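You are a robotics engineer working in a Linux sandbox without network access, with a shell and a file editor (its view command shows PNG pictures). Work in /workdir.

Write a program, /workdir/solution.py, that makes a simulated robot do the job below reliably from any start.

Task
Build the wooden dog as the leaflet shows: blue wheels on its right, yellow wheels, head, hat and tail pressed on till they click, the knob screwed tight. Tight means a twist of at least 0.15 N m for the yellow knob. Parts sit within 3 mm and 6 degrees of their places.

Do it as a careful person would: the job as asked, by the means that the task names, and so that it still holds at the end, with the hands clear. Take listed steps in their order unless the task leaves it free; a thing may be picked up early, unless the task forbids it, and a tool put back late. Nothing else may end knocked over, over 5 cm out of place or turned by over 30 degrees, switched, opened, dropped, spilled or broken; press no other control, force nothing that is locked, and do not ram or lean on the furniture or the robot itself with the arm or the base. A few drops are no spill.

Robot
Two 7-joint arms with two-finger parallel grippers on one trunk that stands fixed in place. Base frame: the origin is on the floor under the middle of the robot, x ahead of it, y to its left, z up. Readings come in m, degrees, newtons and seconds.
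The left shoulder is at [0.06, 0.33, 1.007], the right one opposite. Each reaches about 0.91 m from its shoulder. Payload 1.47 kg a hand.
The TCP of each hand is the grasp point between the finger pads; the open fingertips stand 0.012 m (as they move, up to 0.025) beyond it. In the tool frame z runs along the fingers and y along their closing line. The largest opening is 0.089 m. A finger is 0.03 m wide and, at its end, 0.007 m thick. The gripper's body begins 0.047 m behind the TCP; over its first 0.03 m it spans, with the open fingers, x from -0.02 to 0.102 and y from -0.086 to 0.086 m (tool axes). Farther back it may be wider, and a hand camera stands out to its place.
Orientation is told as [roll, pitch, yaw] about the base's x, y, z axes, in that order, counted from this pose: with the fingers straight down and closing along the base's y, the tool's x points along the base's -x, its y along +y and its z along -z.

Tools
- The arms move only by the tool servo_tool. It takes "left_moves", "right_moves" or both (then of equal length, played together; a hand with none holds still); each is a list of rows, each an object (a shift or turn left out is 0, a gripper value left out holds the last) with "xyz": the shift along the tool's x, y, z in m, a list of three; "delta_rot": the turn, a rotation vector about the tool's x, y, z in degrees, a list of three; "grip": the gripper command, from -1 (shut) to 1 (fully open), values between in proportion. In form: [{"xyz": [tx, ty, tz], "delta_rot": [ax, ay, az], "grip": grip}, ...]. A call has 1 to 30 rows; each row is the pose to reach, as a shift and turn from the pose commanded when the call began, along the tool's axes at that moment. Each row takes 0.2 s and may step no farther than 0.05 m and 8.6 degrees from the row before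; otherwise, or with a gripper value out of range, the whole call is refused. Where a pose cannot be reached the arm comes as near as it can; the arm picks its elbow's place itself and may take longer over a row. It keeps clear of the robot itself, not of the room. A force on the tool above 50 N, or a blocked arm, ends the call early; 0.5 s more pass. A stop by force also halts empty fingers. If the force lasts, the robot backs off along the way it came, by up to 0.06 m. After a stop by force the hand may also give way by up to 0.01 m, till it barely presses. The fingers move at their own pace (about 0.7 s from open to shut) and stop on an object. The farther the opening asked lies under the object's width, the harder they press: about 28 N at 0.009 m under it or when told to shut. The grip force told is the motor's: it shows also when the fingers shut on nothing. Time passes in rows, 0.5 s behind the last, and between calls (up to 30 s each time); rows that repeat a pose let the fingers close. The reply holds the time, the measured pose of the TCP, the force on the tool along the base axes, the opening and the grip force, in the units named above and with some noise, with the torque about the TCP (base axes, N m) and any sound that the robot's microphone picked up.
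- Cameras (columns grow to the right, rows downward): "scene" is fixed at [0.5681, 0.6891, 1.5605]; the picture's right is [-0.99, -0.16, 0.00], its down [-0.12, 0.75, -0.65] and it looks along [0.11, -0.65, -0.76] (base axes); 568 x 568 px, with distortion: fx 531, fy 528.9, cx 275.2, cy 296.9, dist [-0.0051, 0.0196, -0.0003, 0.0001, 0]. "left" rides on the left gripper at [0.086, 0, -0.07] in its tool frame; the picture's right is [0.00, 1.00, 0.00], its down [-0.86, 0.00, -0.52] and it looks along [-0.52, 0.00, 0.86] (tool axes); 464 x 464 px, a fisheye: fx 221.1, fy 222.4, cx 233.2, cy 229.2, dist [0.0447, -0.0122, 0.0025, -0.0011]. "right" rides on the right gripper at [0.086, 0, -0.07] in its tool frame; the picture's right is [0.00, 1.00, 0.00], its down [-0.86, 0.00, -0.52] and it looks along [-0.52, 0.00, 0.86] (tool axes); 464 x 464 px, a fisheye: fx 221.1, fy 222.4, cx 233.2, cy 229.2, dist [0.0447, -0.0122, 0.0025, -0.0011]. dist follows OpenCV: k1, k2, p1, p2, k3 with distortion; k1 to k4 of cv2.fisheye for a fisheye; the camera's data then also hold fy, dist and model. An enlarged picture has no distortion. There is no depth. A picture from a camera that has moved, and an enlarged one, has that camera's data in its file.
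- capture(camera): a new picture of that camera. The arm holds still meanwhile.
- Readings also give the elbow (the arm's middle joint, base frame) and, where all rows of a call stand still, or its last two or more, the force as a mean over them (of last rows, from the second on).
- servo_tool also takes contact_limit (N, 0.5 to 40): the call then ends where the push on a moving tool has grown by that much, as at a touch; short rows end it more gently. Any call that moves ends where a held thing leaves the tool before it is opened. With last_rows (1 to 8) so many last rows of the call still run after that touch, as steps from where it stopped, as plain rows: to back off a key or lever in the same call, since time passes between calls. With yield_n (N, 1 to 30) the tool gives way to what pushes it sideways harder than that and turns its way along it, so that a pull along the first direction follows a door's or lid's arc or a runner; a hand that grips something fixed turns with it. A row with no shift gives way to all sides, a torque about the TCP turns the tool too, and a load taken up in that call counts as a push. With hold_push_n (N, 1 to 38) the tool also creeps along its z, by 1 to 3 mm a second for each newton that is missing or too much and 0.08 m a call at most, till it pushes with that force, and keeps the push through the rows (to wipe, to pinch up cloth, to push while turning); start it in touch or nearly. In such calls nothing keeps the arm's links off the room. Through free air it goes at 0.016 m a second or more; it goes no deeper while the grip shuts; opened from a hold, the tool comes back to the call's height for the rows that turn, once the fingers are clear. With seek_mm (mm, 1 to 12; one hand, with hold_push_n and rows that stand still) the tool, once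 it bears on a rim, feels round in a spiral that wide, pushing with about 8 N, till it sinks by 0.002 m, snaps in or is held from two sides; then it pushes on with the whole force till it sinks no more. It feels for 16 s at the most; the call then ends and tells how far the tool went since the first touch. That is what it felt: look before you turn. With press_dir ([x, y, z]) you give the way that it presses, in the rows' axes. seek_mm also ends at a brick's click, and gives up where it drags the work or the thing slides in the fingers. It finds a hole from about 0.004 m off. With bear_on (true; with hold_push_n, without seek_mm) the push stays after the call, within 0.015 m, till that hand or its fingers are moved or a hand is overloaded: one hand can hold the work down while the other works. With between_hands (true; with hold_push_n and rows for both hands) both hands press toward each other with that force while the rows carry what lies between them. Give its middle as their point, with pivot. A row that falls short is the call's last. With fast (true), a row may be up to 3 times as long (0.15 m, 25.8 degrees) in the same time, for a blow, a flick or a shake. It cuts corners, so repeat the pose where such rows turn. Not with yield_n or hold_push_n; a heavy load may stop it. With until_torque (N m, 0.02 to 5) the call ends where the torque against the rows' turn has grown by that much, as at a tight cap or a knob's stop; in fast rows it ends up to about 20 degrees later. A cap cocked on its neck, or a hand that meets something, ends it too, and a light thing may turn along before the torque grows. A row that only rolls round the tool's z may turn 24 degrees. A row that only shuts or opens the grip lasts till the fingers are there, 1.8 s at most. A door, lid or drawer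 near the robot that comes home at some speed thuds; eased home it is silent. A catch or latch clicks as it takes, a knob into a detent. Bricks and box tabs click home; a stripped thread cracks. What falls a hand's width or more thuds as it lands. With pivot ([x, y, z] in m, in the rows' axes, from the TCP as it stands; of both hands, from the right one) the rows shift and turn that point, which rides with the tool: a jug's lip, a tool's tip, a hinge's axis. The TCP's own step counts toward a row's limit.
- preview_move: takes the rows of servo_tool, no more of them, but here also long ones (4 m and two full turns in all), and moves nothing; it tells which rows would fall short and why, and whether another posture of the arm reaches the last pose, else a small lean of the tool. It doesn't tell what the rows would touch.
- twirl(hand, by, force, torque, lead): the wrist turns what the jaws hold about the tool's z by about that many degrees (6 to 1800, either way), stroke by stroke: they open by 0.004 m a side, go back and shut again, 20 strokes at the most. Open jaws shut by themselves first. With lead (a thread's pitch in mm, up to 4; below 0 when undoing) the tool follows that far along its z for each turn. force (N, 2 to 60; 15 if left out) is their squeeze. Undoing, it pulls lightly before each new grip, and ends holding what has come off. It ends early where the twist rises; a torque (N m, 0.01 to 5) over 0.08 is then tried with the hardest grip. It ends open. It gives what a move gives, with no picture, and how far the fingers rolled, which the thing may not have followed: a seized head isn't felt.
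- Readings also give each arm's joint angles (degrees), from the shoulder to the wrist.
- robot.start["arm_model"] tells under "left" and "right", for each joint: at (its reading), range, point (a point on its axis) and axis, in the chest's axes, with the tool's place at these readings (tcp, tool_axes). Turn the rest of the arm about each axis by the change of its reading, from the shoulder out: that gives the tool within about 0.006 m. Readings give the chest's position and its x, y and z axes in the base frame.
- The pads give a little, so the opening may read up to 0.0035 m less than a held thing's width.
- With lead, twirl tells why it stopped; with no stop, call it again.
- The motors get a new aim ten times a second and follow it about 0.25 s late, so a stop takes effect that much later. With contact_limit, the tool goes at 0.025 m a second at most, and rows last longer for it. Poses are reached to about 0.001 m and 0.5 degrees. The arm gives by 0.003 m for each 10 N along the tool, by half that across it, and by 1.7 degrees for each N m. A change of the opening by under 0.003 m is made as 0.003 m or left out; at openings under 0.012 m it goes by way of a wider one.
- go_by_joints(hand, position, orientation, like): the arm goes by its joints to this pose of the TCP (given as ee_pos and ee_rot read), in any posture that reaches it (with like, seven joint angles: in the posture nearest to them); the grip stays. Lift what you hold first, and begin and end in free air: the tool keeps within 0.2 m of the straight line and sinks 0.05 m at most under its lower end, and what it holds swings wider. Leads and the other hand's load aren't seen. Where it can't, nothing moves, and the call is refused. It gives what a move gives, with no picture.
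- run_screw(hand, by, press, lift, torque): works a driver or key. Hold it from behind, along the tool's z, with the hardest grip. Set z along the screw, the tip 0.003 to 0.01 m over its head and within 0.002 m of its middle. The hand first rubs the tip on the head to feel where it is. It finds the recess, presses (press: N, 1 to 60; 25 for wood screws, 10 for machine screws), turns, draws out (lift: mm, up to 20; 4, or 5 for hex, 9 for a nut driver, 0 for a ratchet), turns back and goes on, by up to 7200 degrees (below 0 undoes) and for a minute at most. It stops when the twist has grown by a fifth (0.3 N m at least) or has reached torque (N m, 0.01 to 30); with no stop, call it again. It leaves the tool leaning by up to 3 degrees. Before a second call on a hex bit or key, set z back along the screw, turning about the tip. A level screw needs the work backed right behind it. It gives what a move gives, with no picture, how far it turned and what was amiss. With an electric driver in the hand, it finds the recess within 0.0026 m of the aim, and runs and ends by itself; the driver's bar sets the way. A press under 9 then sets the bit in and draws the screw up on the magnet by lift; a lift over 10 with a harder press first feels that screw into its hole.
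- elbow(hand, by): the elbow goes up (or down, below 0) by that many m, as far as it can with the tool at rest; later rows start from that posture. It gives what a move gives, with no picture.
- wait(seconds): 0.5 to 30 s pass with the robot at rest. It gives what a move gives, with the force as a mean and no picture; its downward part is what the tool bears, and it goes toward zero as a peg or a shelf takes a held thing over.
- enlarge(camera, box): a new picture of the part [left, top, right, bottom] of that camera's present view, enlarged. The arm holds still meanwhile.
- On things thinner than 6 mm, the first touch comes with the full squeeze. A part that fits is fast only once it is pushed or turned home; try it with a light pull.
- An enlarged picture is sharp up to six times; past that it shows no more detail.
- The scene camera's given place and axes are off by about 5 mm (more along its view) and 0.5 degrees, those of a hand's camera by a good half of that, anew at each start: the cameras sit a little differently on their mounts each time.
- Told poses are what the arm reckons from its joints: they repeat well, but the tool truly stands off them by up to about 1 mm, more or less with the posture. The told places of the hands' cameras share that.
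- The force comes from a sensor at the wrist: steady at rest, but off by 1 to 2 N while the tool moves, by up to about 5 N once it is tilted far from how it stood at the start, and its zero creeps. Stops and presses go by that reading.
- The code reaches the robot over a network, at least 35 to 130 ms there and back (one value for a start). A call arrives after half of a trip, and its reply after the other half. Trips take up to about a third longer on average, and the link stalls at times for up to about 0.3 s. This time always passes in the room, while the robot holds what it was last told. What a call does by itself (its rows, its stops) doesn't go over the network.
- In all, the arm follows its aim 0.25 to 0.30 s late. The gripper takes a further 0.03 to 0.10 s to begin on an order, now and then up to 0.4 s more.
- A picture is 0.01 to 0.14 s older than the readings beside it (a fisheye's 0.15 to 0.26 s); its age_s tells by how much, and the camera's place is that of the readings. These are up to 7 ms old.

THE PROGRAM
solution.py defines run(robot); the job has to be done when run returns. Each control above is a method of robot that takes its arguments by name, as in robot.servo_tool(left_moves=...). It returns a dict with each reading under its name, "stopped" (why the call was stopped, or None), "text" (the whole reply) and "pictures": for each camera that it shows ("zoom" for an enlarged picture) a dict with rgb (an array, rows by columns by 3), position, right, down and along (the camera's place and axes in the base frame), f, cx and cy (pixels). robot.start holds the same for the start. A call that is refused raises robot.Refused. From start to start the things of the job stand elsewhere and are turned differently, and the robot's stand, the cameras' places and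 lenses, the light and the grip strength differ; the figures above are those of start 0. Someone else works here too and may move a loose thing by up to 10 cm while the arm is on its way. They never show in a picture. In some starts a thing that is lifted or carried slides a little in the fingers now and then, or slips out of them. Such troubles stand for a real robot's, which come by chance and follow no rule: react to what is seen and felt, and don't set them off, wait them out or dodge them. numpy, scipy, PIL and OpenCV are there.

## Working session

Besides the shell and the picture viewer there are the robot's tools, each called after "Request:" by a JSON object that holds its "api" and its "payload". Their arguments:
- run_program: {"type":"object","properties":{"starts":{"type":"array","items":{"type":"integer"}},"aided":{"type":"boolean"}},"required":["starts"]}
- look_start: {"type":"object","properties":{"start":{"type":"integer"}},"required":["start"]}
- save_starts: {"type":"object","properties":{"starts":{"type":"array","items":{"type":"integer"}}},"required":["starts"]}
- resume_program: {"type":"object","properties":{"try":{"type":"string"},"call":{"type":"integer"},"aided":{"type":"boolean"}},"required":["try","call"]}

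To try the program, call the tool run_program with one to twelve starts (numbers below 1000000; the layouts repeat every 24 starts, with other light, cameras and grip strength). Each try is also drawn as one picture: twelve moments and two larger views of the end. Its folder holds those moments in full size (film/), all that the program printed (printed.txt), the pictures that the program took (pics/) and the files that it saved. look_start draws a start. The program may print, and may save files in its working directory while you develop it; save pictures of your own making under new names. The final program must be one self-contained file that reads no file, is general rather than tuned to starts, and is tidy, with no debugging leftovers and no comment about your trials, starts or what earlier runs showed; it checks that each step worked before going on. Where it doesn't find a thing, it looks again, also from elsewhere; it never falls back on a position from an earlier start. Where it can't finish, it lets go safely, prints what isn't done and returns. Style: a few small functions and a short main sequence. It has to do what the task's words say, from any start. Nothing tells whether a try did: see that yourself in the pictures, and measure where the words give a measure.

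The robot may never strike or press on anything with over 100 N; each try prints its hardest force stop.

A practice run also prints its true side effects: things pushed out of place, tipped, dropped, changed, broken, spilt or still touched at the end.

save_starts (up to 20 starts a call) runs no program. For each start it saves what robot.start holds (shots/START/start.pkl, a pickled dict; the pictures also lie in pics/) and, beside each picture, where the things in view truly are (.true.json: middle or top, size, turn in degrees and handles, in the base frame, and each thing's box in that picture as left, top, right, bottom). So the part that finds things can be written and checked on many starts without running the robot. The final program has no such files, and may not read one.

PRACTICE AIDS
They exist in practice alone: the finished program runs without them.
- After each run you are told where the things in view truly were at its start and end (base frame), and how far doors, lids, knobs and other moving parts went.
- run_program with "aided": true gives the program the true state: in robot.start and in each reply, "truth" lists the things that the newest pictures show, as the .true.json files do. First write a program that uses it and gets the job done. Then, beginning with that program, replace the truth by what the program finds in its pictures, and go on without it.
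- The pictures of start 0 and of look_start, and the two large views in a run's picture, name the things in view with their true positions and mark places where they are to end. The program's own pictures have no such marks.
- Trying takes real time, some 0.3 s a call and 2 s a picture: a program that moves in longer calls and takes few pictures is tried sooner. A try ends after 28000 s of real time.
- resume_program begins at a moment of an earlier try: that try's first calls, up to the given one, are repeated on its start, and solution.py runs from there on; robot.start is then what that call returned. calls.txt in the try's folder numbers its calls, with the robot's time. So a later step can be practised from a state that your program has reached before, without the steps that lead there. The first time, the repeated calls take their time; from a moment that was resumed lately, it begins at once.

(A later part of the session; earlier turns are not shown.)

```bash
cd /workdir; cat src/d_arm.py src/e_bench.py src/f_search.py
```

```text
# ---------------------------------------------------------------- the arms

OPEN, SLACK = 88.9, 12


def finger_reach(opening):
    """How far the fingertips stand beyond the TCP."""
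    return np.sqrt(55 ** 2 - (opening / 2 - 9) ** 2) - 30


def hand_boxes(narrow, wide):
    """The room that the hand takes up, in tool axes, while its fingers go from one opening to the other."""
    tip, inner, outer = finger_reach(narrow), narrow / 2, wide / 2
    finger = [((-15.5, inner, tip - 12), (15.5, outer + 7.5, tip)), ((-15.5, inner, tip - 42), (15.5, outer + 13, tip - 12)),
              ((-15, inner, tip - 58), (15, outer + 28, tip - 42)), ((-15, inner, -95), (15, outer + 48, tip - 58))]
    mirrored = [(np.multiply(low, (1, -1, 1)), np.multiply(high, (1, -1, 1))) for low, high in finger]
    return finger + mirrored + [((-24, -51, -82), (32, 51, -45)), ((-57, -45, -135), (40, 45, -82)),
                                ((40, -16, -100), (114, 16, -64)), ((-45, -45, -260), (45, 45, -135))]


def box_points(low, high, spacing=14):
    ticks = [np.linspace(a, b, int(abs(b - a) / spacing) + 2) for a, b in zip(low, high)]
    grid = np.stack(np.meshgrid(*ticks), -1).reshape(-1, 3)
    return grid[((grid == low) | (grid == high)).any(1)]


def hand_points(narrow, wide):
    return np.concatenate([box_points(low, high, 6 if high[2] > -25 else 14) for low, high in hand_boxes(narrow, wide)])


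class Arm:
    def __init__(self, robot, side):
        self.robot, self.side, self.reading, self.held, self.hold, self.clicked = robot, side, robot.start, None, HERE, False
        model, chest = robot.start["arm_model"][side], np.array(robot.start["chest position"])
        self.at, self.range = np.radians(model["at"]), np.radians(model["range"])
        self.points, self.axes = 1000 * (model["point"] + chest), np.array(model["axis"])
        self.tool = shift(*1000 * (model["tcp"] + chest))
        self.tool[:3, :3] = Rotation.from_matrix(np.transpose(model["tool_axes"])).as_matrix()
        self.shoulder, self.sign = self.points[1], np.sign(self.points[1, 1])
        self.lens = robot.start["pictures"][side]
        camera = shift(*1000 * np.array(self.lens["position"]))
        camera[:3, :3] = Rotation.from_matrix(np.transpose([self.lens[axis] for axis in ("right", "down", "along")])).as_matrix()
        self.mount = inv(self.pose) @ camera

    def __getitem__(self, name):
        return np.array(self.reading[f"{self.side}_{name}"])

    @property
    def pose(self):
        pose = shift(*1000 * self["ee_pos"])
        pose[:3, :3] = Rotation.from_euler("xyz", self["ee_rot"], degrees=True).as_matrix()
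        return pose @ DOWN

    @property
    def opening(self):
        return 1000 * float(self["opening"])

    def forward(self, q):
        """For rows of joint angles: the tool's axes and place, and each joint's point and axis."""
        R, t, points, axes = np.tile(np.eye(3), (len(q), 1, 1)), np.zeros((len(q), 3)), [], []
        for j in range(7):
            points.append(R @ self.points[j] + t)
            axes.append(R @ self.axes[j])
            R = R @ Rotation.from_rotvec(np.outer(q[:, j] - self.at[j], self.axes[j])).as_matrix()
            t = points[-1] - R @ self.points[j]
        return R @ self.tool[:3, :3], R @ self.tool[:3, 3] + t, np.stack(points, 1), np.stack(axes, 1)

    def posture(self, pose):
        """Easy joint angles (radians) for a pose of the tool, or None."""
        q = np.radians([[0, 20, 0, 90, 0, 60, 0], [-40, 40, 50, 90, -45, 60, 0], [40, 40, -50, 90, 45, 60, 0],
                        [0, 30, 0, 100, 0, -45, 0]])
        wrist = pose[:3, 3] - 247 * pose[:3, 2] - self.shoulder
        q[:, 0] += np.arctan2(wrist[1], wrist[0])
        q[:, [0, 2, 4]] *= np.sign(self.axes[0][2])
        R, t, points, axes = self.forward(q)
        twist = Rotation.from_matrix(pose[:3, :3] @ R.transpose(0, 2, 1)).as_quat()
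        q[:, 6] += 2 * np.arctan2((twist[:, :3] * axes[:, 6]).sum(1), twist[:, 3])
        for _ in range(25):
            R, t, points, axes = self.forward(q)
            miss = np.hstack([pose[:3, 3] - t, 200 * Rotation.from_matrix(pose[:3, :3] @ R.transpose(0, 2, 1)).as_rotvec()])
            J = np.concatenate([np.cross(axes, t[:, None] - points), 200 * axes], 2)
            JJ = J.transpose(0, 2, 1) @ J
            change = (J @ np.linalg.solve(JJ + 200 * np.eye(6), miss[..., None]))[..., 0]
            q = q + change / np.maximum(1, 2 * np.abs(change).max(1, keepdims=True))
        q = (q + np.pi) % (2 * np.pi) - np.pi
        room = np.degrees(np.minimum(q - self.range[:, 0], self.range[:, 1] - q).min(1))
        cost = 3 / np.maximum(room, 1) + 20 / np.sqrt(np.abs(np.linalg.eigvalsh(JJ)[:, 0]) + 1) - points[:, 3, 2] / 500
        cost[(norm(miss, axis=1) > 0.5) | (room < 5)] = np.inf
        return q[cost.argmin()] if np.isfinite(cost.min()) else None

    def strain(self, poses):
        """A rough cost of poses of the tool: stretched out, leaning far over, or with the wrist wound up."""
        wrist = poses[..., :3, 3] - 247 * poses[..., :3, 2] - self.shoulder
        length = norm(wrist, axis=-1)
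        ahead = (wrist * poses[..., :3, 2]).sum(-1) / length
        spare = 645 + 76 * np.sqrt(1 - ahead ** 2) - length
        cost = 20 / np.maximum(spare, 1) + 0.15 * (1 - (wrist * poses[..., :3, 0]).sum(-1) / length) ** 2
        cost += 2 * (1 + poses[..., 2, 2]) ** 2 + 4 * np.minimum(ahead, 0) ** 2
        return np.where((spare > 12) & (length > 270) & (poses[..., 2, 2] < -0.35), cost, np.inf)

    def way(self, goal):
        """Poses along the straight line to the goal, turning the way round that the wrist allows."""
        def bearing(place):
            return np.degrees(np.arctan2(*(place - self.shoulder)[1::-1])) + 180

        def numbers(pose):
            lean = np.cross(pose[:3, 2], Z)
            lean *= np.degrees(np.arctan2(norm(lean), -pose[2, 2])) / (norm(lean) + 1e-12)
            yaw = apart(HERE, turn(-lean) @ pose @ DOWN)[5]
            return np.r_[pose[:3, 3], lean, (yaw - bearing(pose[:3, 3]) + 180) % 360 - 180]

        ends = numbers(self.pose), numbers(goal)
        count = int(np.abs((ends[1] - ends[0]) / (30, 30, 30, 12, 12, 12, 12)).max()) + 2
        return np.array([nudge(n[:6]) @ turn(Z, n[6] + bearing(n[:3])) @ DOWN for n in np.linspace(*ends, count)])

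    def note(self, reading):
        """Takes in a reply; what the hand holds rides along. Gives the reason of a stop."""
        self.reading = reading
        self.clicked |= any(line.startswith("heard") and ("snap" in line or "click" in line) for line in reading["text"].splitlines())
        if self.held:
            self.held.pose = self.pose @ inv(self.hold)
        return reading["stopped"]

    def rows(self, rows, **options):
        return self.note(self.robot.servo_tool(**{self.side + "_moves": rows}, **options))

    def follow(self, poses, pace=35, **options):
        """Takes the tool through the poses along straight lines and lets it rest. Gives the reason of a stop."""
        path = [self.pose]
        for pose in poses:
            start, step = path[-1], apart(path[-1], pose)
            count = int(max(norm(step[:3]) / pace, norm(step[3:]) / 7)) + 1
            path += [start @ nudge(step * (i + 1) / count) for i in range(count)]
        for first in range(0, len(path) - 1, 20):
            steps = [apart(path[first], pose) for pose in path[first + 1:first + 21]]
            rows = [dict(xyz=list(step[:3] / 1000), delta_rot=list(step[3:])) for step in steps]
            if self.rows(rows + rows[-1:], **options):
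                return self.reading["stopped"]

    def go(self, *poses, pace=35, within=0.5):
        """Like follow, through free air, and makes sure of the last pose."""
        for _ in range(4):
            if self.follow(poses, pace):
                raise Failed(f"the {self.side} arm was stopped: {self.reading['stopped']}")
            poses = poses[-1:]
            if self.miss(poses[0]) < within:
                return
        if self.miss(poses[0]) > within + 2:
            raise Failed(f"the {self.side} arm fell short")

    def miss(self, pose):
        return norm(apart(self.pose, pose) * (1, 1, 1, 1.5, 1.5, 1.5))

    def descend(self, by, pace=1.5, newtons=3):
        """Goes straight down till the tool touches something. Gives the reason of a stop."""
        return self.follow([shift(z=-by) @ self.pose], pace, contact_limit=newtons)

    def jump(self, pose):
        like = self.posture(pose)
        try:
            self.note(self.robot.go_by_joints(
                hand=self.side, position=list(pose[:3, 3] / 1000), **({} if like is None else dict(like=list(np.degrees(like)))),
                orientation=list(Rotation.from_matrix((pose @ DOWN)[:3, :3]).as_euler("xyz", degrees=True))))
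        except self.robot.Refused as refusal:
            raise Failed(f"the {self.side} arm found no way: {refusal}")

    def grip(self, opening):
        self.rows([dict(grip=float(np.clip(2 * opening / OPEN - 1, -1, 1)))] * 2)

    def push(self, newtons, rows=8, **options):
        """Pushes straight down with that force."""
        return self.rows([dict(xyz=[0, 0, 0])] * rows, hold_push_n=newtons, press_dir=list(-self.pose[2, :3]), **options)

    def placed(self):
        return [(block("hand", low, high), self.pose) for low, high in hand_boxes(self.opening - 1, self.opening + 3)[:9]]

    def picture(self, box):
        self.note(self.robot.wait(seconds=0.5))
        return Picture(self.robot.enlarge(camera=self.side, box=box)["pictures"]["zoom"], self.pose @ self.mount)

    def look(self, points):
        """A picture of the part of the fisheye's view that holds the points."""
        seen = carry(inv(self.pose @ self.mount), points)
        aside = norm(seen[:, :2], axis=1, keepdims=True) + 1e-9
        flat = np.clip(self.lens["f"] * np.arctan2(aside, seen[:, 2:]) * seen[:, :2] / aside, (-150, -210), (150, 110))
        half = np.clip(np.ptp(flat, axis=0).max() / 2 + 8, 64, 150)
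        middle = np.clip((flat.min(0) + flat.max(0)) / 2, half - 215, 215 - half) + (self.lens["cx"], self.lens["cy"])
        return self.picture(np.r_[middle.round() - round(half), middle.round() + round(half)].astype(int).tolist())

    def calibrate(self):
        """Finds the camera's true place on the hand from a picture of the open fingertips."""
        outline = (13.3, 12), (15.3, 10), (15.3, -25)
        tips = [Solid("black", [(end * x, side * (self.opening / 2 + y), z) for end in (-1, 1) for y in (1, 7.4) for x, z in outline])
                for side in (-1, 1)]
        rest = [(block("hand", (-20, side * 49, -60), (20, side * 70, -4)), self.pose) for side in (-1, 1)]
        rest.append((block("hand", (-20, -70, -80), (20, 70, -15)), self.pose))
        picture = self.look(carry(self.pose, np.array([(0, -64, 10), (0, 64, 10)])))
        pose, share = picture.fit(tips, self.pose, (5, 5, 5, 0.01, 0.01, 0.01), rest, reaches=(12, 28, 48))
        if share > 0.62:
            self.mount = inv(pose) @ picture.pose
        return share > 0.62


# ---------------------------------------------------------------- the bench

TABLE, TRAY_FLOOR, TRAY_RIM, TRAY_HALF = 705, 710, 719, np.array([135, 150])
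CORNER, SIZE = np.array([250, -850]), (1700, 900)


def cells(points):
    """The row and the column of points in the bench's maps, which have a cell for each square mm."""
    at = np.rint(points[..., :2] - CORNER).astype(np.int32)
    return np.clip(at[..., 1], 0, SIZE[0] - 1), np.clip(at[..., 0], 0, SIZE[1] - 1)


def covered(points):
    mask = np.zeros(SIZE, np.uint8)
    cv2.fillConvexPoly(mask, cv2.convexHull(np.stack(cells(points)[::-1], 1)), 1)
    return mask > 0


def tray_corners(tray, inset=0):
    return carry(tray, np.array([(x, y, 0) for x in (-1, 1) for y in (-1, 1)]) * np.r_[TRAY_HALF - inset, 0])


class Bench:
    """The trays and the things on the table, and where they leave room."""

    def __init__(self, trays):
        self.trays, self.things, self.ground = trays, [], np.full(SIZE, TABLE, np.float32)
        for tray in trays:
            self.ground[covered(tray_corners(tray))] = TRAY_RIM
            self.ground[covered(tray_corners(tray, 6))] = TRAY_FLOOR
        corners = np.concatenate([tray_corners(tray) for tray in trays])
        self.usable = covered(np.r_[corners, corners + (-15, 215, 0)])
        self.back, self.middle = corners[:, 0].max(), corners[:, :2].mean(0)

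    def near(self, place):
        return self.back - 370 < place[0] < self.back + 70

    def heights(self, without=()):
        """The height of the bench's top, with a wall for the toys and the leaflet that stand behind the parts."""
        behind = np.arange(SIZE[1]) + CORNER[0] - max([self.back] + [thing.middle()[0] + 40 for thing in self.things])
        heights = np.maximum(self.ground, TABLE + np.float32(np.interp(behind, (8, 10, 40, 110), (0, 65, 75, 280))))
        for thing in self.things:
            for solid, pose in thing.placed() if thing not in without else ():
                points = carry(pose, solid.points)
                under = covered(points)
                heights[under] = np.maximum(heights[under], points[:, 2].max())
        return heights

    def widened(self, margins, without=()):
        heights = self.heights(without)
        return np.dstack([cv2.dilate(heights, cv2.getStructuringElement(cv2.MORPH_ELLIPSE, (2 * m + 1,) * 2)) for m in margins])

    def settle(self, thing, pose):
        """The pose, moved up or down till the thing rests on the table or the tray under its middle."""
        points = thing.points(pose)
        floor = TRAY_FLOOR if np.median(self.ground[cells(points)]) > TABLE else TABLE
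        return shift(z=floor - points[:, 2].min()) @ pose

    def sites(self, half, wish, without=()):
        """Frames on a flat floor with a free rectangle of that half size round them, and their costs."""
        blocked = (self.heights(without) > TRAY_FLOOR) | ~self.usable
        room = cv2.distanceTransform(np.uint8(~blocked), cv2.DIST_L2, 5)
        places = np.array([(x, y, 0) for x in range(380, 840, 8) for y in range(-560, 761, 8)], float)
        places = places[room[cells(places)] > min(half)]
        places[:, 2] = self.ground[cells(places)]
        patch, frames, costs = box_points((-half[0], -half[1], 0), (*half, 0), 8)[::2], [], []
        for yaw in range(0, 360, 15 if half[0] != half[1] else 30):
            spare = room[cells(places[:, None] + carry(turn(Z, yaw), patch))].min(1)
            cost = np.where(spare > 4, 10 / (spare + 0.1) + norm(places[:, :2] - wish, axis=1) / 150, np.inf)
            while np.isfinite(cost).any():
                frames.append(shift(*places[cost.argmin()]) @ turn(Z, yaw))
                costs.append(cost.min())
                cost[norm(places - frames[-1][:3, 3], axis=1) < 70] = np.inf
        best = np.argsort(costs)[:120]
        return np.reshape(frames, (-1, 4, 4))[best], np.array(costs)[best]


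def lifts(heights, poses, points):
    """How far each pose would have to rise for its points to clear each map of heights."""
    result = np.empty((len(poses), heights.shape[2]))
    for i in range(0, len(poses), 200):
        some = poses[i:i + 200].astype(np.float32)
        cloud = points.astype(np.float32) @ some[:, :3, :3].transpose(0, 2, 1) + some[:, None, :3, 3]
        result[i:i + 200] = (heights[cells(cloud)] - cloud[..., 2:]).max(1)
    return result


@cache
def grips_of(pinch, straight):
    """The poses of the tool in a part's frame that pinch it, with their widths and costs."""
    grips = []
    for frame, width, yaws, extra in PINCHES[pinch]:
        for tilt in (0, 15, -15, 30, -30, 45, -45, 60, -60, 68, -68, 95, -95, 135, -135):
            for aside, depth, cost in ((0, 11, 0), (0, 7.5, 0.1), (0, 4, 0.3), (0, 1, 1), (0, -1.5, 3), (7, 4, 0.6), (-7, 4, 0.6),
                                       (10, 4, 1.2), (-10, 4, 1.2)):
                tool = turn(Y, tilt) @ DOWN @ shift(aside, 0, depth - finger_reach(width))
                grips += [(frame @ turn(Z, yaw) @ tool, width, extra + cost + abs(tilt) / 100) for yaw in yaws]
    grips = [grip for grip in grips if not straight or (grip[0][2, 2] < -0.99 and norm(grip[0][:2, 3]) < 1)]
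    return [np.array(column) for column in zip(*grips)]


def transfers(arms, heights, pinch, stages, straight=False):
    """The grips that suit a thing at each stage of some courses, their widths, and the cost for each arm, course and grip."""
    grips, widths, costs = grips_of(pinch, straight)
    for stage in stages:
        poses = np.reshape(stage, (-1, 1, 4, 4)) @ grips
        costs = costs + np.array([arm.strain(poses) for arm in arms])
        poses = np.broadcast_to(poses, costs.shape[1:] + (4, 4))
        for width in set(widths):
            some = np.isfinite(costs).any(0) & (widths == width)
            unique, index = np.unique(poses[some].round(2) + 0.0, axis=0, return_inverse=True)
            touching = lifts(heights, unique, hand_points(width, width + SLACK)) > -1.5
            costs[:, some] += np.where(touching, (np.inf, 2, 0.7, 0.2), 0).sum(1)[index.ravel()]
        some = np.isfinite(costs).any((0, 1))
        grips, widths, costs = grips[some], widths[some], costs[..., some]
    return grips, widths, costs


# ---------------------------------------------------------------- finding things

RESTING, HELD = (6, 6, 0.7, 0.3, 0.3, 6), (0.9, 0.4, 2, 0.8, 1.5, 0.8)


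def find_trays(pictures):
    """Lays the pictures flat on the rims' plane and looks on each side for a rectangle of edges of a tray's size."""
    places = np.stack(np.meshgrid(np.arange(400.0, 920), np.arange(-700.0, 700), TRAY_RIM), -1).reshape(-1, 3)
    edges, weights = 0, 1e-6
    for picture in pictures:
        flat = sample(np.log(picture.rgb.sum(2) + 12), picture.pixels(places).reshape(1400, -1, 2))
        ridge = [np.clip(-cv2.Sobel(cv2.GaussianBlur(flat, (0, 0), 1.5), -1, *way), 0, 0.06) for way in ((2, 0), (0, 2))]
        weight = (picture.shows(places) * np.exp(-norm(places[:, :2] - picture.pose[:2, 3], axis=1) / 150)).reshape(1400, -1, 1)
        edges, weights = edges + weight * np.dstack(ridge), weights + weight
    edges, best = np.float32(edges / weights), {}
    for yaw in range(-20, 21):
        corners, sides = tray_corners(shift(190, 190) @ turn(Z, yaw), 2)[:, :2], np.zeros((2, 381, 381), np.uint8)
        for way, a, b in ((0, 0, 1), (0, 2, 3), (1, 0, 2), (1, 1, 3)):
            cv2.line(sides[way], np.int32(8 * corners[a]), np.int32(8 * corners[b]), 255, 2, cv2.LINE_AA, 3)
        match = cv2.matchTemplate(edges, np.float32(np.dstack(sides)), cv2.TM_CCORR)
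        for first in (0, 510):
            _, score, _, (x, y) = cv2.minMaxLoc(match[first:first + 510])
            best[first] = max(best.get(first, ()), (score, x + 590, y + first - 510, yaw))
    return [shift(x, y) @ turn(Z, yaw) for _, x, y, yaw in best.values()]


def guesses(picture, bench, thing, rest):
    """Poses in which the thing, lying that way, would look like one of the picture's patches of its paints."""
    middle = shift(*-thing.solids[0].points.mean(0))
    for centre, size, area in picture.blobs(thing.paints):
        pose = bench.settle(thing, shift(*picture.ground(centre, TRAY_RIM)) @ rest @ middle)
        place = picture.ground(centre, (pose @ inv(middle))[2, 3])
        masks, drawn, _ = picture.sketch(thing.solids, pose)
        if bench.near(place) and area > 0.25 * masks[thing.solids[0].paint].sum():
            play = int(np.clip((size.max() - min(drawn.shape)) / 2 + 14, 8, 60))
            for yaw in range(0, 360, 12) if thing.kind in CORNERED or abs(rest[2, 2]) < 0.9 else [0]:
                cover, pose = picture.match(thing.solids, shift(*place) @ turn(Z, yaw) @ rest @ middle, play)
                yield cover, bench.settle(thing, pose), picture


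def search(pictures, bench, thing, others=(), within=np.inf):
    """The pose that suits the pictures best, within some way of the thing's last place, and how well it does, from 0 to 1."""
    def nearness(picture, pose):
        return (picture.shows(thing.points(pose)).mean() > 0.5) * np.exp(-norm(picture.pose[:2, 3] - pose[:2, 3]) / 150) + 1e-9

    def trial(odds, pose, picture):
        pose, share = picture.fit(thing.solids, pose, RESTING, others, reaches=(5, 12))
        covers = [(picture.match(thing.solids, pose, 2)[0], weight) for picture in pictures if (weight := nearness(picture, pose)) > 1e-9]
        cover = max(sum(cover * weight for cover, weight in covers), 0) / (sum(weight for _, weight in covers) + 1e-9)
        return odds * cover ** 0.6 * share ** 0.4, pose

    results, (usual, fallen) = [(0.0, thing.pose)], RESTS[thing.kind]
    if thing.pose is not HERE:
        results.append(trial(1, thing.pose, max(pictures, key=lambda picture: nearness(picture, thing.pose))))
    for rest, odds, count in [(rest, 1, 3) for rest in usual] + [(rest, 0.85, 2) for rest in fallen]:
        found, tried = [guess for picture in pictures for guess in guesses(picture, bench, thing, rest)], []
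        for _, pose, picture in sorted(found, key=lambda guess: -guess[0]):
            near = norm(thing.points(pose).mean(0) - thing.points().mean(0)) < within
            if near and len(tried) < count and all(np.abs(apart(pose, other)).max() > 30 for other in tried):
                tried.append(pose)
                results.append(trial(odds, pose, picture))
    score, pose = max(results, key=lambda result: result[0])
    return pose, score
```

```bash
cd /workdir; cat src/g_shop.py
```

```text
# ---------------------------------------------------------------- handling things

MARGINS, FOUND = (1, 3, 6, 11), 0.35


class Workshop:
    """The arms, what they know of the bench, and the handling of one thing at a time."""

    def __init__(self, robot):
        self.arms, self.bench, self.dog, self.surveys = [Arm(robot, "left"), Arm(robot, "right")], None, Thing("body"), 0
        self.loose = [Thing(kind) for kind in ("head", "saddle", "blue wheel", "blue wheel", "yellow wheel", "yellow wheel",
                                               "drum", "ears", "collar", "knob", "hat", "tail")]

    def prepare(self):
        for arm in self.arms:
            for x, y, lean in ((660, 300, 45), (640, 480, 45), (600, 220, 35)):
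                arm.jump(shift(x, y * arm.sign, 900) @ turn(Z, 180) @ turn(Y, lean) @ DOWN)
                if arm.calibrate():
                    break
            arm.jump(self.outlook(arm))

    def outlook(self, arm, y=430, x=530):
        return shift(x, y * arm.sign, 1000) @ turn(Z, 180) @ turn(Y, 14) @ DOWN

    def park(self, arm):
        if arm.miss(self.outlook(arm)) > 15:
            self.fly(arm, self.outlook(arm))

    def survey(self):
        """Finds the trays and all things from four outlooks, which change from one survey to the next."""
        x, y = ((530, 0), (490, 50), (570, -40))[self.surveys % 3]
        self.surveys, pictures = self.surveys + 1, []
        for arm in self.arms:
            self.park(arm)
        for arm in self.arms:
            for outlook in (self.outlook(arm, 140 + y, x), self.outlook(arm, 430 + y, x)):
                arm.go(outlook, within=5)
                pictures.append(arm.picture([100, 24, 366, 290]))
        self.bench = Bench(find_trays(pictures))
        for thing in [self.dog] + self.loose:
            pose, score = search(pictures, self.bench, thing)
            if score > FOUND:
                thing.pose = pose
                self.bench.things.append(thing)
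                for picture in pictures:
                    picture.erase(thing)

    def parts(self, kind):
        parts = [thing for thing in self.loose if thing.kind == kind and thing in self.bench.things]
        if not parts or self.dog not in self.bench.things:
            raise Failed(f"the {kind if not parts else 'body'} is not to be seen")
        return parts

    def fly(self, arm, pose):
        """Takes the hand up, over everything, and to the pose or above it."""
        points, way = hand_points(arm.opening, arm.opening), arm.way(pose)
        if arm.held:
            own = arm.held.points(HERE)
            points = np.r_[points, carry(inv(arm.hold), box_points(own.min(0), own.max(0)))]
        top = max([TRAY_RIM] + [thing.points()[:, 2].max() for thing in self.loose if thing is not arm.held])
        heights = np.maximum(self.bench.widened([15], [arm.held]), top)
        level = (way[:, 2, 3] + lifts(heights, way, points)[:, 0]).max() + 12
        way[:, 2, 3] = np.maximum(way[:, 2, 3], level)
        if arm.follow(way):
            raise Failed(f"the {arm.side} arm was stopped: {arm.reading['stopped']}")
        if arm.miss(way[-1]) > 12:
            arm.follow([shift(z=max(level + 70 - arm.pose[2, 3], 0)) @ arm.pose])
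            arm.jump(shift(z=max(level + 70 - way[-1][2, 3], 0)) @ way[-1])

    def reach(self, arm, pose):
        """Brings the tool to a pose from above, feeling its way down. The other arm keeps out of the way."""
        self.park(self.arms[arm is self.arms[0]])
        self.fly(arm, pose)
        arm.go(shift(z=arm.pose[2, 3] - pose[2, 3]) @ pose, within=1.5)
        if arm.pose[2, 3] > pose[2, 3] + 1 and arm.follow([pose], 5, contact_limit=6):
            raise Failed(f"the {arm.side} hand met something on its way down")

    def others(self, arm, thing):
        near = [other for other in self.bench.things if other is not thing and norm(other.middle() - thing.middle()) < 240]
        return arm.placed() + [placed for other in near for placed in other.placed()]

    def easiest(self, poses):
        """The arm that takes one of the poses most easily, and that pose's index."""
        costs = np.array([arm.strain(poses) + [0.002 * arm.miss(pose) for pose in poses] for arm in self.arms])
        for a, i in zip(*np.unravel_index(np.argsort(costs, axis=None), costs.shape)):
            if np.isfinite(costs[a, i]) and self.arms[a].posture(poses[i]) is not None:
                return self.arms[a], i
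        raise Failed("the place is out of reach")

    def views(self, thing):
        """Brings a hand's camera over a thing, and then over it from another side. Yields the arm each time."""
        above = shift(*thing.middle()[:2], max(thing.points()[:, 2].max(), 755) + 55)
        views = np.array([above @ turn(Z, yaw) @ turn(Y, lean) @ DOWN @ shift(-25) for yaw in range(0, 360, 30) for lean in (0, 25, 45)])
        for _ in range(2):
            arm, i = self.easiest(views)
            self.reach(arm, views[i])
            yield arm
            views = views[views[:, :3, 0] @ views[i, :3, 0] < 0.3]

    def inspect(self, thing):
        """Finds a thing anew from close by."""
        for arm in self.views(thing):
            picture = arm.look(np.concatenate([thing.points() + (x, y, 0) for x in (-15, 15) for y in (-15, 15)]))
            pose, score = search([picture], self.bench, thing, self.others(arm, thing), 110 if thing is self.dog else 45)
            if score > FOUND + 0.1:
                thing.pose = pose
                return
        raise Failed(f"the {thing.kind} is not where it was")

    def shows(self, arm, thing, *spreads, axes=HERE):
        """Fits a thing to a new picture, with ever wider spreads till it fits well. Tells whether it did."""
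        picture, best = arm.look(thing.points()), (0, None)
        for spread in spreads:
            pose, share = picture.fit(thing.solids, thing.pose, spread, self.others(arm, thing), axes)
            best = (share, pose) if share > best[0] + 0.12 else best
            if best[0] > 0.65:
                break
        if best[0] > 0.42:
            thing.pose = best[1]
        return best[0] > 0.42

    def locate(self, arm, thing):
        if not self.shows(arm, thing, RESTING):
            raise Failed(f"the {thing.kind} is not where it should be")

    def measure_hold(self, arm):
        """Sees how the held thing sits in the fingers; if it has slid, then most likely downwards."""
        closing, axes = arm.pose[:3, 1], np.eye(4)
        level = np.cross(closing, Z) / norm(np.cross(closing, Z))
        axes[:3, :3] = np.c_[level, closing, np.cross(level, closing)]
        if not self.shows(arm, arm.held, HELD, np.multiply(HELD, (4, 1, 3, 2, 8, 2)), axes=axes):
            raise Failed(f"the {arm.held.kind} has shifted in the fingers")
        arm.hold = inv(arm.held.pose) @ arm.pose

    def plan(self, thing, stages, costs=0, pinch=None, straight=False):
        """The best arm, grip, width and course for taking a thing through the stages, or None."""
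        grips, widths, total = transfers(self.arms, self.bench.widened(MARGINS, [thing]), pinch or thing.pinch(), stages, straight)
        total = total + np.reshape(costs, (-1, 1))
        for i in np.argsort(total, axis=None)[:150]:
            a, k, g = np.unravel_index(i, total.shape)
            course = [stage if stage.ndim == 2 else stage[k] for stage in stages]
            if np.isfinite(total[a, k, g]) and all(self.arms[a].posture(pose @ grips[g]) is not None for pose in course):
                return self.arms[a], grips[g], widths[g], course

    def pick(self, thing, arm, grip, width, course):
        arm.grip(width + SLACK)
        self.reach(arm, course[0] @ grip)
        arm.grip(0)
        if not -4.5 < arm.opening - width < 3:
            raise Failed(f"the grip on the {thing.kind} missed")
        arm.held, arm.hold = thing, inv(thing.pose) @ course[0] @ grip
        return arm, course[-1]

    def fetch(self, thing, goals, straight=False):
        """Picks a thing up so that it can go to one of the goals. Gives the arm and that goal."""
        for _ in range(4):
            self.inspect(thing)
            righted = goals[0][2, :3] @ thing.pose[2, :3] > 0.9
            plan = righted and self.plan(thing, [thing.pose, goals], straight=straight)
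            if plan:
                return self.pick(thing, *plan)
            self.set_down(*self.pick(thing, *self.halfway(thing, goals[0], straight)))
        raise Failed(f"the {thing.kind} cannot be brought to its place")

    def ease(self, thing, pinch, stages, arms=None, straight=False):
        """For each course through the stages, the least cost of taking a thing along it."""
        return transfers(arms or self.arms, self.bench.widened(MARGINS, [thing]), pinch, stages, straight)[2].min((0, 2), initial=12)

    def halfway(self, thing, goal, straight):
        """A plan to set a thing down in the open, as near the right way up as may be, where it is easier to take on."""
        half = (100, 55) if thing is self.dog else (np.ptp(thing.points(HERE), axis=0).max() / 2 + 12,) * 2
        frames, costs = self.bench.sites(half, (self.bench.middle[0] - 70, (goal[1, 3] + thing.pose[1, 3]) / 2), [thing])
        centre = shift(*-thing.solids[0].points.mean(0))
        for rest in sorted(sum(RESTS[thing.kind], []), key=lambda rest: -rest[2, :3] @ goal[2, :3]) if len(frames) else ():
            if (rest - thing.pose)[2, :3] @ goal[2, :3] < -0.05:
                break
            poses, righted = (np.array([self.bench.settle(thing, frame @ way @ centre) for frame in frames]) for way in (rest, HERE))
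            onward = goal if rest[2, :3] @ goal[2, :3] > 0.9 else righted
            plan = self.plan(thing, [thing.pose, poses], costs + self.ease(thing, thing.pinch(rest), [poses, onward], straight=straight))
            if plan:
                return plan
        raise Failed(f"there is no way to take the {thing.kind}")

    def set_down(self, arm, goal):
        self.reach(arm, shift(z=25) @ goal @ arm.hold)
        self.measure_hold(arm)
        arm.go(shift(z=22) @ goal @ arm.hold, within=1)
        if not arm.descend(17, 4, 4):
            arm.go(shift(z=5) @ goal @ arm.hold)
            arm.descend(7, 1)
        if arm.held.pose[2, 3] > goal[2, 3] + 3:
            raise Failed(f"the {arm.held.kind} met something on its way down")
        arm.held.pose = shift(z=goal[2, 3] - arm.held.pose[2, 3]) @ arm.held.pose
        self.release(arm, arm.held)

    def release(self, arm, thing):
        """Opens the fingers and takes them straight up till they are clear of the thing."""
        arm.held = None
        arm.grip(arm.opening + SLACK)
        arm.go(shift(z=max(thing.points()[:, 2].max() + 40 - arm.pose[2, 3], 30)) @ arm.pose, pace=15, within=8)

    def sink(self, arm, goal, entry, short):
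        """Lowers the held thing's hole over its peg, feeling round where it bears. Tells whether it came within short of the goal."""
        def height():
            return arm.held.pose[2, 3] - goal[2, 3]

        arm.go(shift(z=height()) @ goal @ arm.hold, within=1)
        arm.descend(height() - entry - 3, 3)
        arm.go(shift(z=max(entry + 3, height())) @ goal @ arm.hold, within=0.35)
        arm.descend(height() + 1.5, newtons=5)
        for newtons in (10, 14):
            if height() > short:
                arm.push(newtons, 3, seek_mm=3)
                arm.descend(height() + 1.5)
        return height() < short

    def tidy_up(self):
        """After a mishap: sets down what a hand still holds, and frees both hands."""
        for arm in self.arms:
            thing = arm.held
            if thing and arm.opening > 3:
                arm.follow([shift(z=70) @ arm.pose], 10)
                try:
                    self.set_down(arm, self.resting_place(arm))
                except Failed:
                    arm.descend(arm.held.points()[:, 2].min() - TABLE, 3)
            arm.held = None
            arm.grip(min(arm.opening + SLACK, OPEN))
            arm.follow([shift(z=max(900 - arm.pose[2, 3], 0)) @ arm.pose], 15)

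    def resting_place(self, arm):
        """A free place, near by, for the held thing as it hangs in the hand."""
        thing = arm.held
        frames, _ = self.bench.sites((np.ptp(thing.points(HERE), axis=0).max() / 2 + 10,) * 2, thing.middle()[:2], [thing])
        poses = np.array([self.bench.settle(thing, shift(*frame[:3, 3] - thing.middle()) @ thing.pose) for frame in frames] + [thing.pose])
        clear = lifts(self.bench.widened([4], [thing]), poses @ arm.hold, hand_points(arm.opening, arm.opening + SLACK))[:, 0] < 0
        for pose in poses[:-1][(clear & np.isfinite(arm.strain(poses @ arm.hold)))[:-1]]:
            return pose
        raise Failed(f"there is no room for the {thing.kind}")
```

```bash
cd /workdir; cat src/h_build.py; cat dev/trace.py dev/mk.py dev/ed.py
```

```text
# ---------------------------------------------------------------- building the dog

def rolling(dog, pose, start, end):
    """The body's poses as it rolls over a long bottom edge from one lean to another, each with the pose for the grip.

    The hand follows the first 55 degrees from upright; over the rest the post turns between the pads."""
    own, post, side, way = dog.points(HERE), shift(-8, 0, 79), np.sign(start + end), []
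    edge = shift(0, side * (own[:, 1].min() + 2), own[:, 2].min() + 2)
    for share in np.linspace(0, 1, 19):
        lean = start + share * (end - start)
        now = pose @ edge @ turn(X, -start) @ shift(y=0 if end else -40 * side * share) @ turn(X, lean) @ inv(edge)
        now = shift(z=dog.points(pose)[:, 2].min() - dog.points(now)[:, 2].min()) @ now
        way.append((now, now @ post @ turn(X, np.clip(lean, -55, 55) - lean) @ inv(post)))
    return np.array(way)


def rolling_plan(shop, dog, poses, start, end, costs=0):
    """A plan to roll the body over from one of these poses, or None."""
    way = rolling(dog, turn(X, start), start, end)[[0, 7, 11, 18], 1]
    return shop.plan(dog, [poses @ turn(X, -start) @ pose for pose in way], costs, "post") if len(poses) else None


def roll(shop, start, end):
    """Rolls the body over on the bench by its post, in short stages, giving way where it presses."""
    dog = shop.dog
    shop.inspect(dog)
    plan, way, lift = rolling_plan(shop, dog, dog.pose[None], start, end), rolling(dog, dog.pose, start, end), 0.5
    if not plan:
        raise Failed("there is no room to roll the body over")
    arm, _ = shop.pick(dog, *plan)
    arm.held = None
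    for stage in np.split(way[1:, 1], 6):
        if arm.follow(shift(z=lift) @ stage @ plan[1], 10, contact_limit=15):
            lift += 1.5
        log("      joints", arm["joint angles"], apart(shift(z=lift) @ stage[-1] @ plan[1], arm.pose))
    dog.pose = way[-1, 0]
    shop.release(arm, dog)
    shop.inspect(dog)
    if dog.pose[2, :3] @ way[-1, 0, 2, :3] < 0.98:
        raise Failed("the body did not roll over")


def rolling_site(shop, dog, poses, start, end, costs):
    plan = rolling_plan(shop, dog, poses, start, end, costs)
    if not plan:
        raise Failed("there is no room to roll the body over")
    return plan[3][0] @ inv(rolling(dog, turn(X, start), start, end)[0, 1]) @ turn(X, start)


def upright_strain(arm, frames, tops):
    """For each frame, the strain of reaching straight down onto the hardest of some points in it."""
    tools = np.array([[shift(*top) @ turn(Z, yaw) @ DOWN @ shift(z=-25) for yaw in (0, 90, 180, 270)] for top in tops])
    return arm.strain(frames[:, None, None] @ tools).min(2).max(1)


def stand_up(shop):
    dog, lean = shop.dog, 90 * np.sign(shop.dog.pose[2, 1])
    if dog.pose[2, 2] > 0.7:
        return
    if not rolling_plan(shop, dog, dog.pose[None], lean, 0):
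        frames, costs = shop.bench.sites((92, 48), dog.middle()[:2], [dog])
        poses = np.array([shop.bench.settle(dog, frame @ turn(X, lean) @ shift(z=-19)) for frame in frames])
        shop.set_down(*shop.fetch(dog, rolling_site(shop, dog, poses, lean, 0, costs)[None]))
    roll(shop, lean, 0)


def lay_down(shop):
    """Lays the body on its right side."""
    dog, (standing, lying) = shop.dog, rolling(shop.dog, shift(y=24), 0, 90)[[0, -1], 0]
    stand_up(shop)
    frames, costs = shop.bench.sites((91, 50), shop.bench.middle + (-60, 150), [dog])
    costs += shop.ease(dog, "lying body", [frames @ lying], shop.arms[:1])
    costs += shop.ease(dog, "body", [dog.pose, frames @ standing]).clip(0, 4) / 2
    shop.set_down(*shop.fetch(dog, rolling_site(shop, dog, frames @ standing, 0, 90, costs)[None]))
    roll(shop, 0, 90)


def wheel_site(shop, wheels):
    """A pose for the body to lie in on its blue wheels, with room to press on the yellow ones and to stand it up afterwards."""
    dog, wheeled, lying = shop.dog, Thing("body"), LYING @ shift(0, 38, -19)
    for kind, seats in WHEEL_SEATS.items():
        for seat in seats:
            wheeled.add(kind, seat)
    frames, costs = shop.bench.sites((92, 48), shop.bench.middle + (-60, 500), wheels)
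    costs += shop.ease(dog, "lying body", [frames @ lying], shop.arms[:1])
    costs += 2 * upright_strain(shop.arms[0], frames, [(-60, 7, 100), (60, 7, 100)]).clip(0, 5)
    return rolling_site(shop, wheeled, frames @ lying, 90, 0, costs)


def stand_wheels(shop, wheels, site):
    """Stands the blue wheels up in their places for that site, the freer place first. Gives the front and the rear one."""
    def gaps(seat):
        return [norm((wheel.pose - site @ seat)[:2, 3]) for wheel in wheels]

    seats = WHEEL_SEATS["blue wheel"]
    first = np.argmax([min(gaps(seat)) for seat in seats])
    wheels = wheels if np.argmax(gaps(seats[1 - first])) == first else wheels[::-1]
    for i in (first, 1 - first):
        shop.set_down(*shop.fetch(wheels[i], wheels[i].alike(site @ seats[i])))
    return wheels


def over_axles(wheels):
    """The pose of the body that lies on two standing blue wheels."""
    front, rear = (wheel.pose[:3, 3] for wheel in wheels)
    if abs(norm(front - rear) - 120) > 2.5:
        raise Failed("the blue wheels have shifted")
    return shift(*(front + rear) / 2) @ turn(Z, np.degrees(np.arctan2(*(front - rear)[1::-1]))) @ LYING @ shift(0, 38, -12)


def join(shop, part, seat):
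    shop.dog.add(part.kind, seat)
    shop.loose.remove(part)
    shop.bench.things.remove(part)


def mount_blue_wheels(shop):
    """Stands the blue wheels up as far apart as the body's holes, and lowers the body onto their axles, right side down."""
    dog, wheels = shop.dog, shop.parts("blue wheel")
    wheels = stand_wheels(shop, wheels, wheel_site(shop, wheels))
    if dog.pose[2, 1] < 0.7:
        lay_down(shop)
    arm, goal = shop.fetch(dog, over_axles(wheels)[None])
    for _ in range(2):
        asides = np.array([shift(z=70) @ goal @ shift(z=z) @ arm.hold for z in (95, -110)])
        shop.reach(arm, asides[arm.strain(asides).argmin()])
        for wheel in wheels:
            shop.locate(arm, wheel)
        shop.reach(arm, shift(z=70) @ over_axles(wheels) @ arm.hold)
        shop.measure_hold(arm)
        if shop.sink(arm, over_axles(wheels), 60, 3):
            shop.release(arm, dog)
            for wheel, seat in zip(wheels, WHEEL_SEATS["blue wheel"]):
                join(shop, wheel, seat)
            return
    raise Failed("the body does not go onto the axles")


def lower_onto_peg(shop, arm, seat, entry, short):
    for _ in range(3):
        shop.reach(arm, shift(z=entry + 12) @ shop.dog.pose @ seat @ arm.hold)
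        shop.locate(arm, shop.dog)
        shop.measure_hold(arm)
        if shop.sink(arm, shop.dog.pose @ seat, entry, short):
            return
    raise Failed(f"the {arm.held.kind} does not go on")


def sits_on_peg(shop, arm, part, seat, short):
    """Looks whether the part has stayed on its peg."""
    if not shop.shows(arm, shop.dog, RESTING):
        return False
    part.pose = shop.dog.pose @ seat @ shift(z=max(short - 3.5, 0))
    seen = shop.shows(arm, part, (0.7, 0.7, 2, 1, 1, 3))
    off = apart(shop.dog.pose @ seat, part.pose)
    log("    SEATED", part.kind, seen, off)
    return seen and norm(off[:2]) < 2.5 and off[2] < short + 1 and norm(off[3:]) < 6


def put_on(shop, kind, seat, entry, short):
    """Sets a part on its peg, to within short of its seat."""
    dog, part = shop.dog, shop.parts(kind)[0]
    arm, goal = shop.fetch(part, part.alike(dog.pose @ seat))
    seat = inv(dog.pose) @ goal
    for each in shop.arms:
        each.clicked = False
    lower_onto_peg(shop, arm, seat, entry, short)
    shop.release(arm, part)
    if not any(sits_on_peg(shop, arm, part, seat, short) for arm in chain([arm], shop.views(part))):
        raise Failed(f"the {kind} has not stayed on")
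    join(shop, part, seat)


def press_home(shop, kind, seat, newtons):
    """Presses on a part's top with the shut fingertips, ever harder, till it clicks."""
    if any(arm.clicked for arm in shop.arms):
        return
    top = shop.dog.pose @ seat @ shift(z=Thing(kind).points()[:, 2].max())
    poses = np.array([shift(*top[:3, 3]) @ turn(Z, yaw) @ DOWN @ shift(z=-finger_reach(0) - 12) for yaw in range(0, 360, 15)])
    arm, i = shop.easiest(poses)
    arm.grip(0)
    shop.reach(arm, poses[i])
    arm.descend(15)
    for force in range(8, newtons + 1, 4):
        if not arm.clicked:
            arm.push(force, 4)
    arm.go(shift(z=30) @ arm.pose, within=8)
    shop.shows(arm, shop.dog, RESTING)
    if not arm.clicked:
        raise Failed(f"the {kind} has not clicked")


def screw_tight(shop, seat):
    pass


def move_to_middle(shop):
    """Stands the dog on its wheels where both arms can work on it from above."""
    dog, standing = shop.dog, shift(z=12)
    stand_up(shop)
    frames, costs = shop.bench.sites((100, 48), shop.bench.middle + (-90, 0), [dog])
    strains = np.array([upright_strain(arm, frames, [(-74, 0, 125), (66, 0, 160)]) for arm in shop.arms])
    costs += 2 * strains.min(0).clip(0, 5) + strains[0].clip(0, 1.5) + 2 * strains[1].clip(0, 1.5)
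    for part in shop.loose:
        offsets = np.abs(np.array([carry(inv(frame), part.middle())[:2] for frame in frames])) - (80, 0)
        costs = costs + np.clip(130 - norm(offsets.clip(0), axis=1), 0, None) / 50
    shop.set_down(*shop.fetch(dog, (frames[costs.argmin()] @ standing)[None]))


def steps_for(kind, seat, entry):
    """Putting a part on, and making it fast where it takes that."""
    steps = [(f"putting the {kind} on", partial(put_on, kind=kind, seat=seat, entry=entry, short=SHORT.get(kind, 3.5)))]
    if kind in PRESSES:
        steps.append((f"pressing the {kind} home", partial(press_home, kind=kind, seat=seat, newtons=PRESSES[kind])))
    if kind == "knob":
        steps.append(("screwing the knob tight", partial(screw_tight, seat=seat)))
    return steps


PRESSES, SHORT = {"yellow wheel": 36, "head": 32, "hat": 32, "tail": 24}, {"yellow wheel": 6, "head": 5.5, "hat": 5.5, "tail": 5.5, "knob": 12}
STEPS = [("mounting the blue wheels", mount_blue_wheels)]
STEPS += [step for seat in WHEEL_SEATS["yellow wheel"] for step in steps_for("yellow wheel", seat, 10)]
STEPS += [("standing the dog up", move_to_middle)]
STEPS += [step for kind, (seat, entry) in SEATS.items() for step in steps_for(kind, seat, entry)]


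def attempt(shop, step):
    """Does a step; after a mishap it tidies up, looks at everything anew and tries again."""
    for tries in range(3):
        try:
            if tries or not shop.bench:
                shop.survey()
            step(shop)
            return True
        except Failed as failure:
            print("Mishap:", failure)
            shop.tidy_up()
    return False


def run(robot):
    shop = Workshop(robot)
    shop.prepare()
    for done, (_, step) in enumerate(STEPS):
        if not attempt(shop, step):
            print("Not done:", ", ".join(name for name, _ in STEPS[done:]))
            break
    for arm in shop.arms:
        shop.park(arm)


# ---- dev tracing
import pickle, time, traceback, re, base64
LOG = open('log.txt', 'w'); VIEWS = []
np.set_printoptions(precision=2, suppress=True, linewidth=200)
def log(*a): print(*a, file=LOG, flush=True)
class Traced:
    def __init__(self, robot): self.r, self.start, self.Refused, self.n, self.truth = robot, robot.start, robot.Refused, 0, {}
    def __getattr__(self, name):
        def call(**k):
            try: out = getattr(self.r, name)(**k)
            except self.Refused as e:
                log('      REFUSED', name, e); raise
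            self.n += 1
            if 'truth' in out: self.truth = out['truth']
            side = k.get('hand') or ('left' if 'left_moves' in k else 'right' if 'right_moves' in k else None)
            odd = [l for l in out['text'].split('\n') if not l.startswith(('clock', 'left_', 'right_', 'chest', 'left joints', 'right joints'))]
            opts = {a: b for a, b in k.items() if a not in ('left_moves', 'right_moves', 'hand', 'position', 'orientation', 'like', 'press_dir')}
            if side and (opts or odd or out['stopped'] or VERBOSE):
                log('     #%d t%.0f' % (self.n, out['clock']), name[:5], side[0], opts or '', 1000 * np.array(out[side + '_ee_pos']), 'F', out[side + '_wrist_force'], 'T', out[side + '_wrist_torque'],
                    'w%.1f g%.0f' % (1000 * out[side + '_opening'], out[side + '_grasp_force']), re.sub(r'; the commanded.*|stopped in row | \(.*? hand\)','',(out['stopped'] or '').replace('the force on the tool changed by as much as was asked','TOUCH'))[:120], ' | '.join(l for l in odd if not l.startswith('stopped'))[:300])
            return out
        return call
VERBOSE = False
_init, _fit = Picture.__init__, Picture.fit
def init(self, data, pose):
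    _init(self, data, pose); self.view = dict(data={k: data[k] for k in ('rgb', 'f', 'cx', 'cy')}, pose=pose, fits=[]); self.id = len(VIEWS); VIEWS.append(self.id); self.save()
def save(self): pickle.dump(self.view, open('v%03d.pkl' % self.id, 'wb'))
def fit(self, solids, pose, spread, others=(), axes=HERE, **k):
    out = _fit(self, solids, pose, spread, others, axes, **k)
    pack = lambda S: [(s.paint, s.points.astype(np.float32), p) for s, p in S]
    if len(self.view['fits']) < 12:
        self.view['fits'].append(dict(solids=pack([(s, HERE) for s in solids]), start=pose, spread=spread, others=pack(others), axes=axes, pose=out[0], share=out[1])); self.save()
    if not QUIET: log('    v%d fit' % self.id, solids[0].paint, len(solids), 'share %.2f' % out[1], 'at', out[0][:3, 3], 'moved', np.r_[axes[:3, :3].T @ (out[0][:3, 3] - pose[:3, 3]), axes[:3, :3].T @ pose[:3, :3] @ apart(pose, out[0])[3:]])
    return out
Picture.__init__, Picture.fit, Picture.save = init, fit, save
QUIET, JOINED, _search, _join, _attempt, _print, RESUME = False, [], search, join, attempt, print, None
def search(pictures, bench, thing, *a):
    global QUIET
    QUIET = True; pose, score = _search(pictures, bench, thing, *a); QUIET = False
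    log('    v%d search' % pictures[0].id, thing.kind, '%.2f' % score, pose[:3, 3], 'up', pose[2, :3]); return pose, score
def join(shop, part, seat): JOINED.append((part.kind, seat)); _join(shop, part, seat)
def attempt(shop, step):
    i = [s for _, s in STEPS].index(step); robot = shop.arms[0].robot
    log('STEP', i, STEPS[i][0], 'call', robot.n)
    if shop.bench:
        plain = lambda t: (t.kind, t.pose.tolist(), t in shop.bench.things)
        pickle.dump(dict(name=STEPS[i][0], step=i, n=robot.n, trays=np.array(shop.bench.trays).tolist(), dog=plain(shop.dog), joined=[(k, s.tolist()) for k, s in JOINED], loose=[plain(t) for t in shop.loose],
            mounts=[a.mount.tolist() for a in shop.arms], surveys=shop.surveys), open('s%02d.pkl' % i, 'wb'))
    def logged(shop):
        try: step(shop)
        except Failed as f: log('MISHAP', f); raise
    return _attempt(shop, logged)
def restore(robot):
    now, robot.start, robot.n = robot.start, START, RESUME['n']; shop = Workshop(robot)
    for arm, m in zip(shop.arms, RESUME['mounts']): arm.reading, arm.mount = now, np.array(m)
    shop.bench, shop.surveys = Bench([np.array(t) for t in RESUME['trays']]), RESUME['surveys']
    shop.dog = Thing('body', np.array(RESUME['dog'][1])); shop.loose = [Thing(k, np.array(p)) for k, p, _ in RESUME['loose']]
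    for k, s in RESUME['joined']: shop.dog.add(k, np.array(s)); JOINED.append((k, np.array(s)))
    shop.bench.things = [shop.dog] + [t for t, l in zip(shop.loose, RESUME['loose']) if l[2]]
    return shop
def resumed(shop):
    for name, step in STEPS[RESUME['step']:RESUME.get('end')]:
        if not attempt(shop, step): break
_run = run
def run(robot):
    try: resumed(restore(Traced(robot))) if RESUME else _run(Traced(robot))
    except Exception: log(traceback.format_exc()); print(traceback.format_exc()[-600:])
"""mk.py extra files... : builds solution.py from src + extras (+ tracing)"""
import sys,glob,json
args=sys.argv[1:]
s=''.join(open(f).read() for f in sorted(glob.glob('/workdir/src/[a-z]_*.py')))
for a in args:
    if a.startswith('truth='):
        n=a[6:]; seen={}
        for c in ('scene','left','right'):
            for t in json.load(open(f'/workdir/shots/{n}/pics/000_{c}.true.json'))['things']: seen[t['name'],tuple(t.get('centre',[]))]=t
        s+='\nTRUTH='+repr([{k:t[k] for k in ('name','centre','yaw','tilt')} for t in seen.values() if 'tilt' in t])+'\n'
    elif a.startswith('start='):
        import pickle,numpy as np
        st=pickle.load(open(f'/workdir/shots/{a[6:]}/start.pkl','rb'))
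        plain=lambda v:{k:plain(x) for k,x in v.items() if k not in('rgb','text')} if isinstance(v,dict) else np.asarray(v).tolist()
        s+='\nSTART='+repr(plain(st))+'\n'
    elif a.startswith('resume='):
        import pickle
        run,step,*end=a[7:].split(':'); st=pickle.load(open(f'/workdir/runs/{run}/s{int(step):02d}.pkl','rb')); print('call',st['n'],st['name'])
        if end: st['end']=int(end[0])
        s+='\nRESUME='+repr(st)+'\n'; args.append('start='+str(int(run.split('start')[1].split('_')[0])))
    else: s+=open(f'/workdir/dev/{a}.py').read()
open('/workdir/solution.py','w').write(s)
def sub(f,a,b,n=1):
    f=f if '/' in f else [g for g in __import__('glob').glob('/workdir/src/*.py') if g.split('/')[-1][0]==f][0]
    s=open(f).read(); assert a in s,(f,a); open(f,'w').write(s.replace(a,b) if n==0 else s.replace(a,b,n))
def between(f,a,b,new):
    f=f if '/' in f else [g for g in __import__('glob').glob('/workdir/src/*.py') if g.split('/')[-1][0]==f][0]
    s=open(f).read(); i=s.index(a); j=s.index(b,i+1) if b else len(s); open(f,'w').write(s[:i]+new+s[j:])
```

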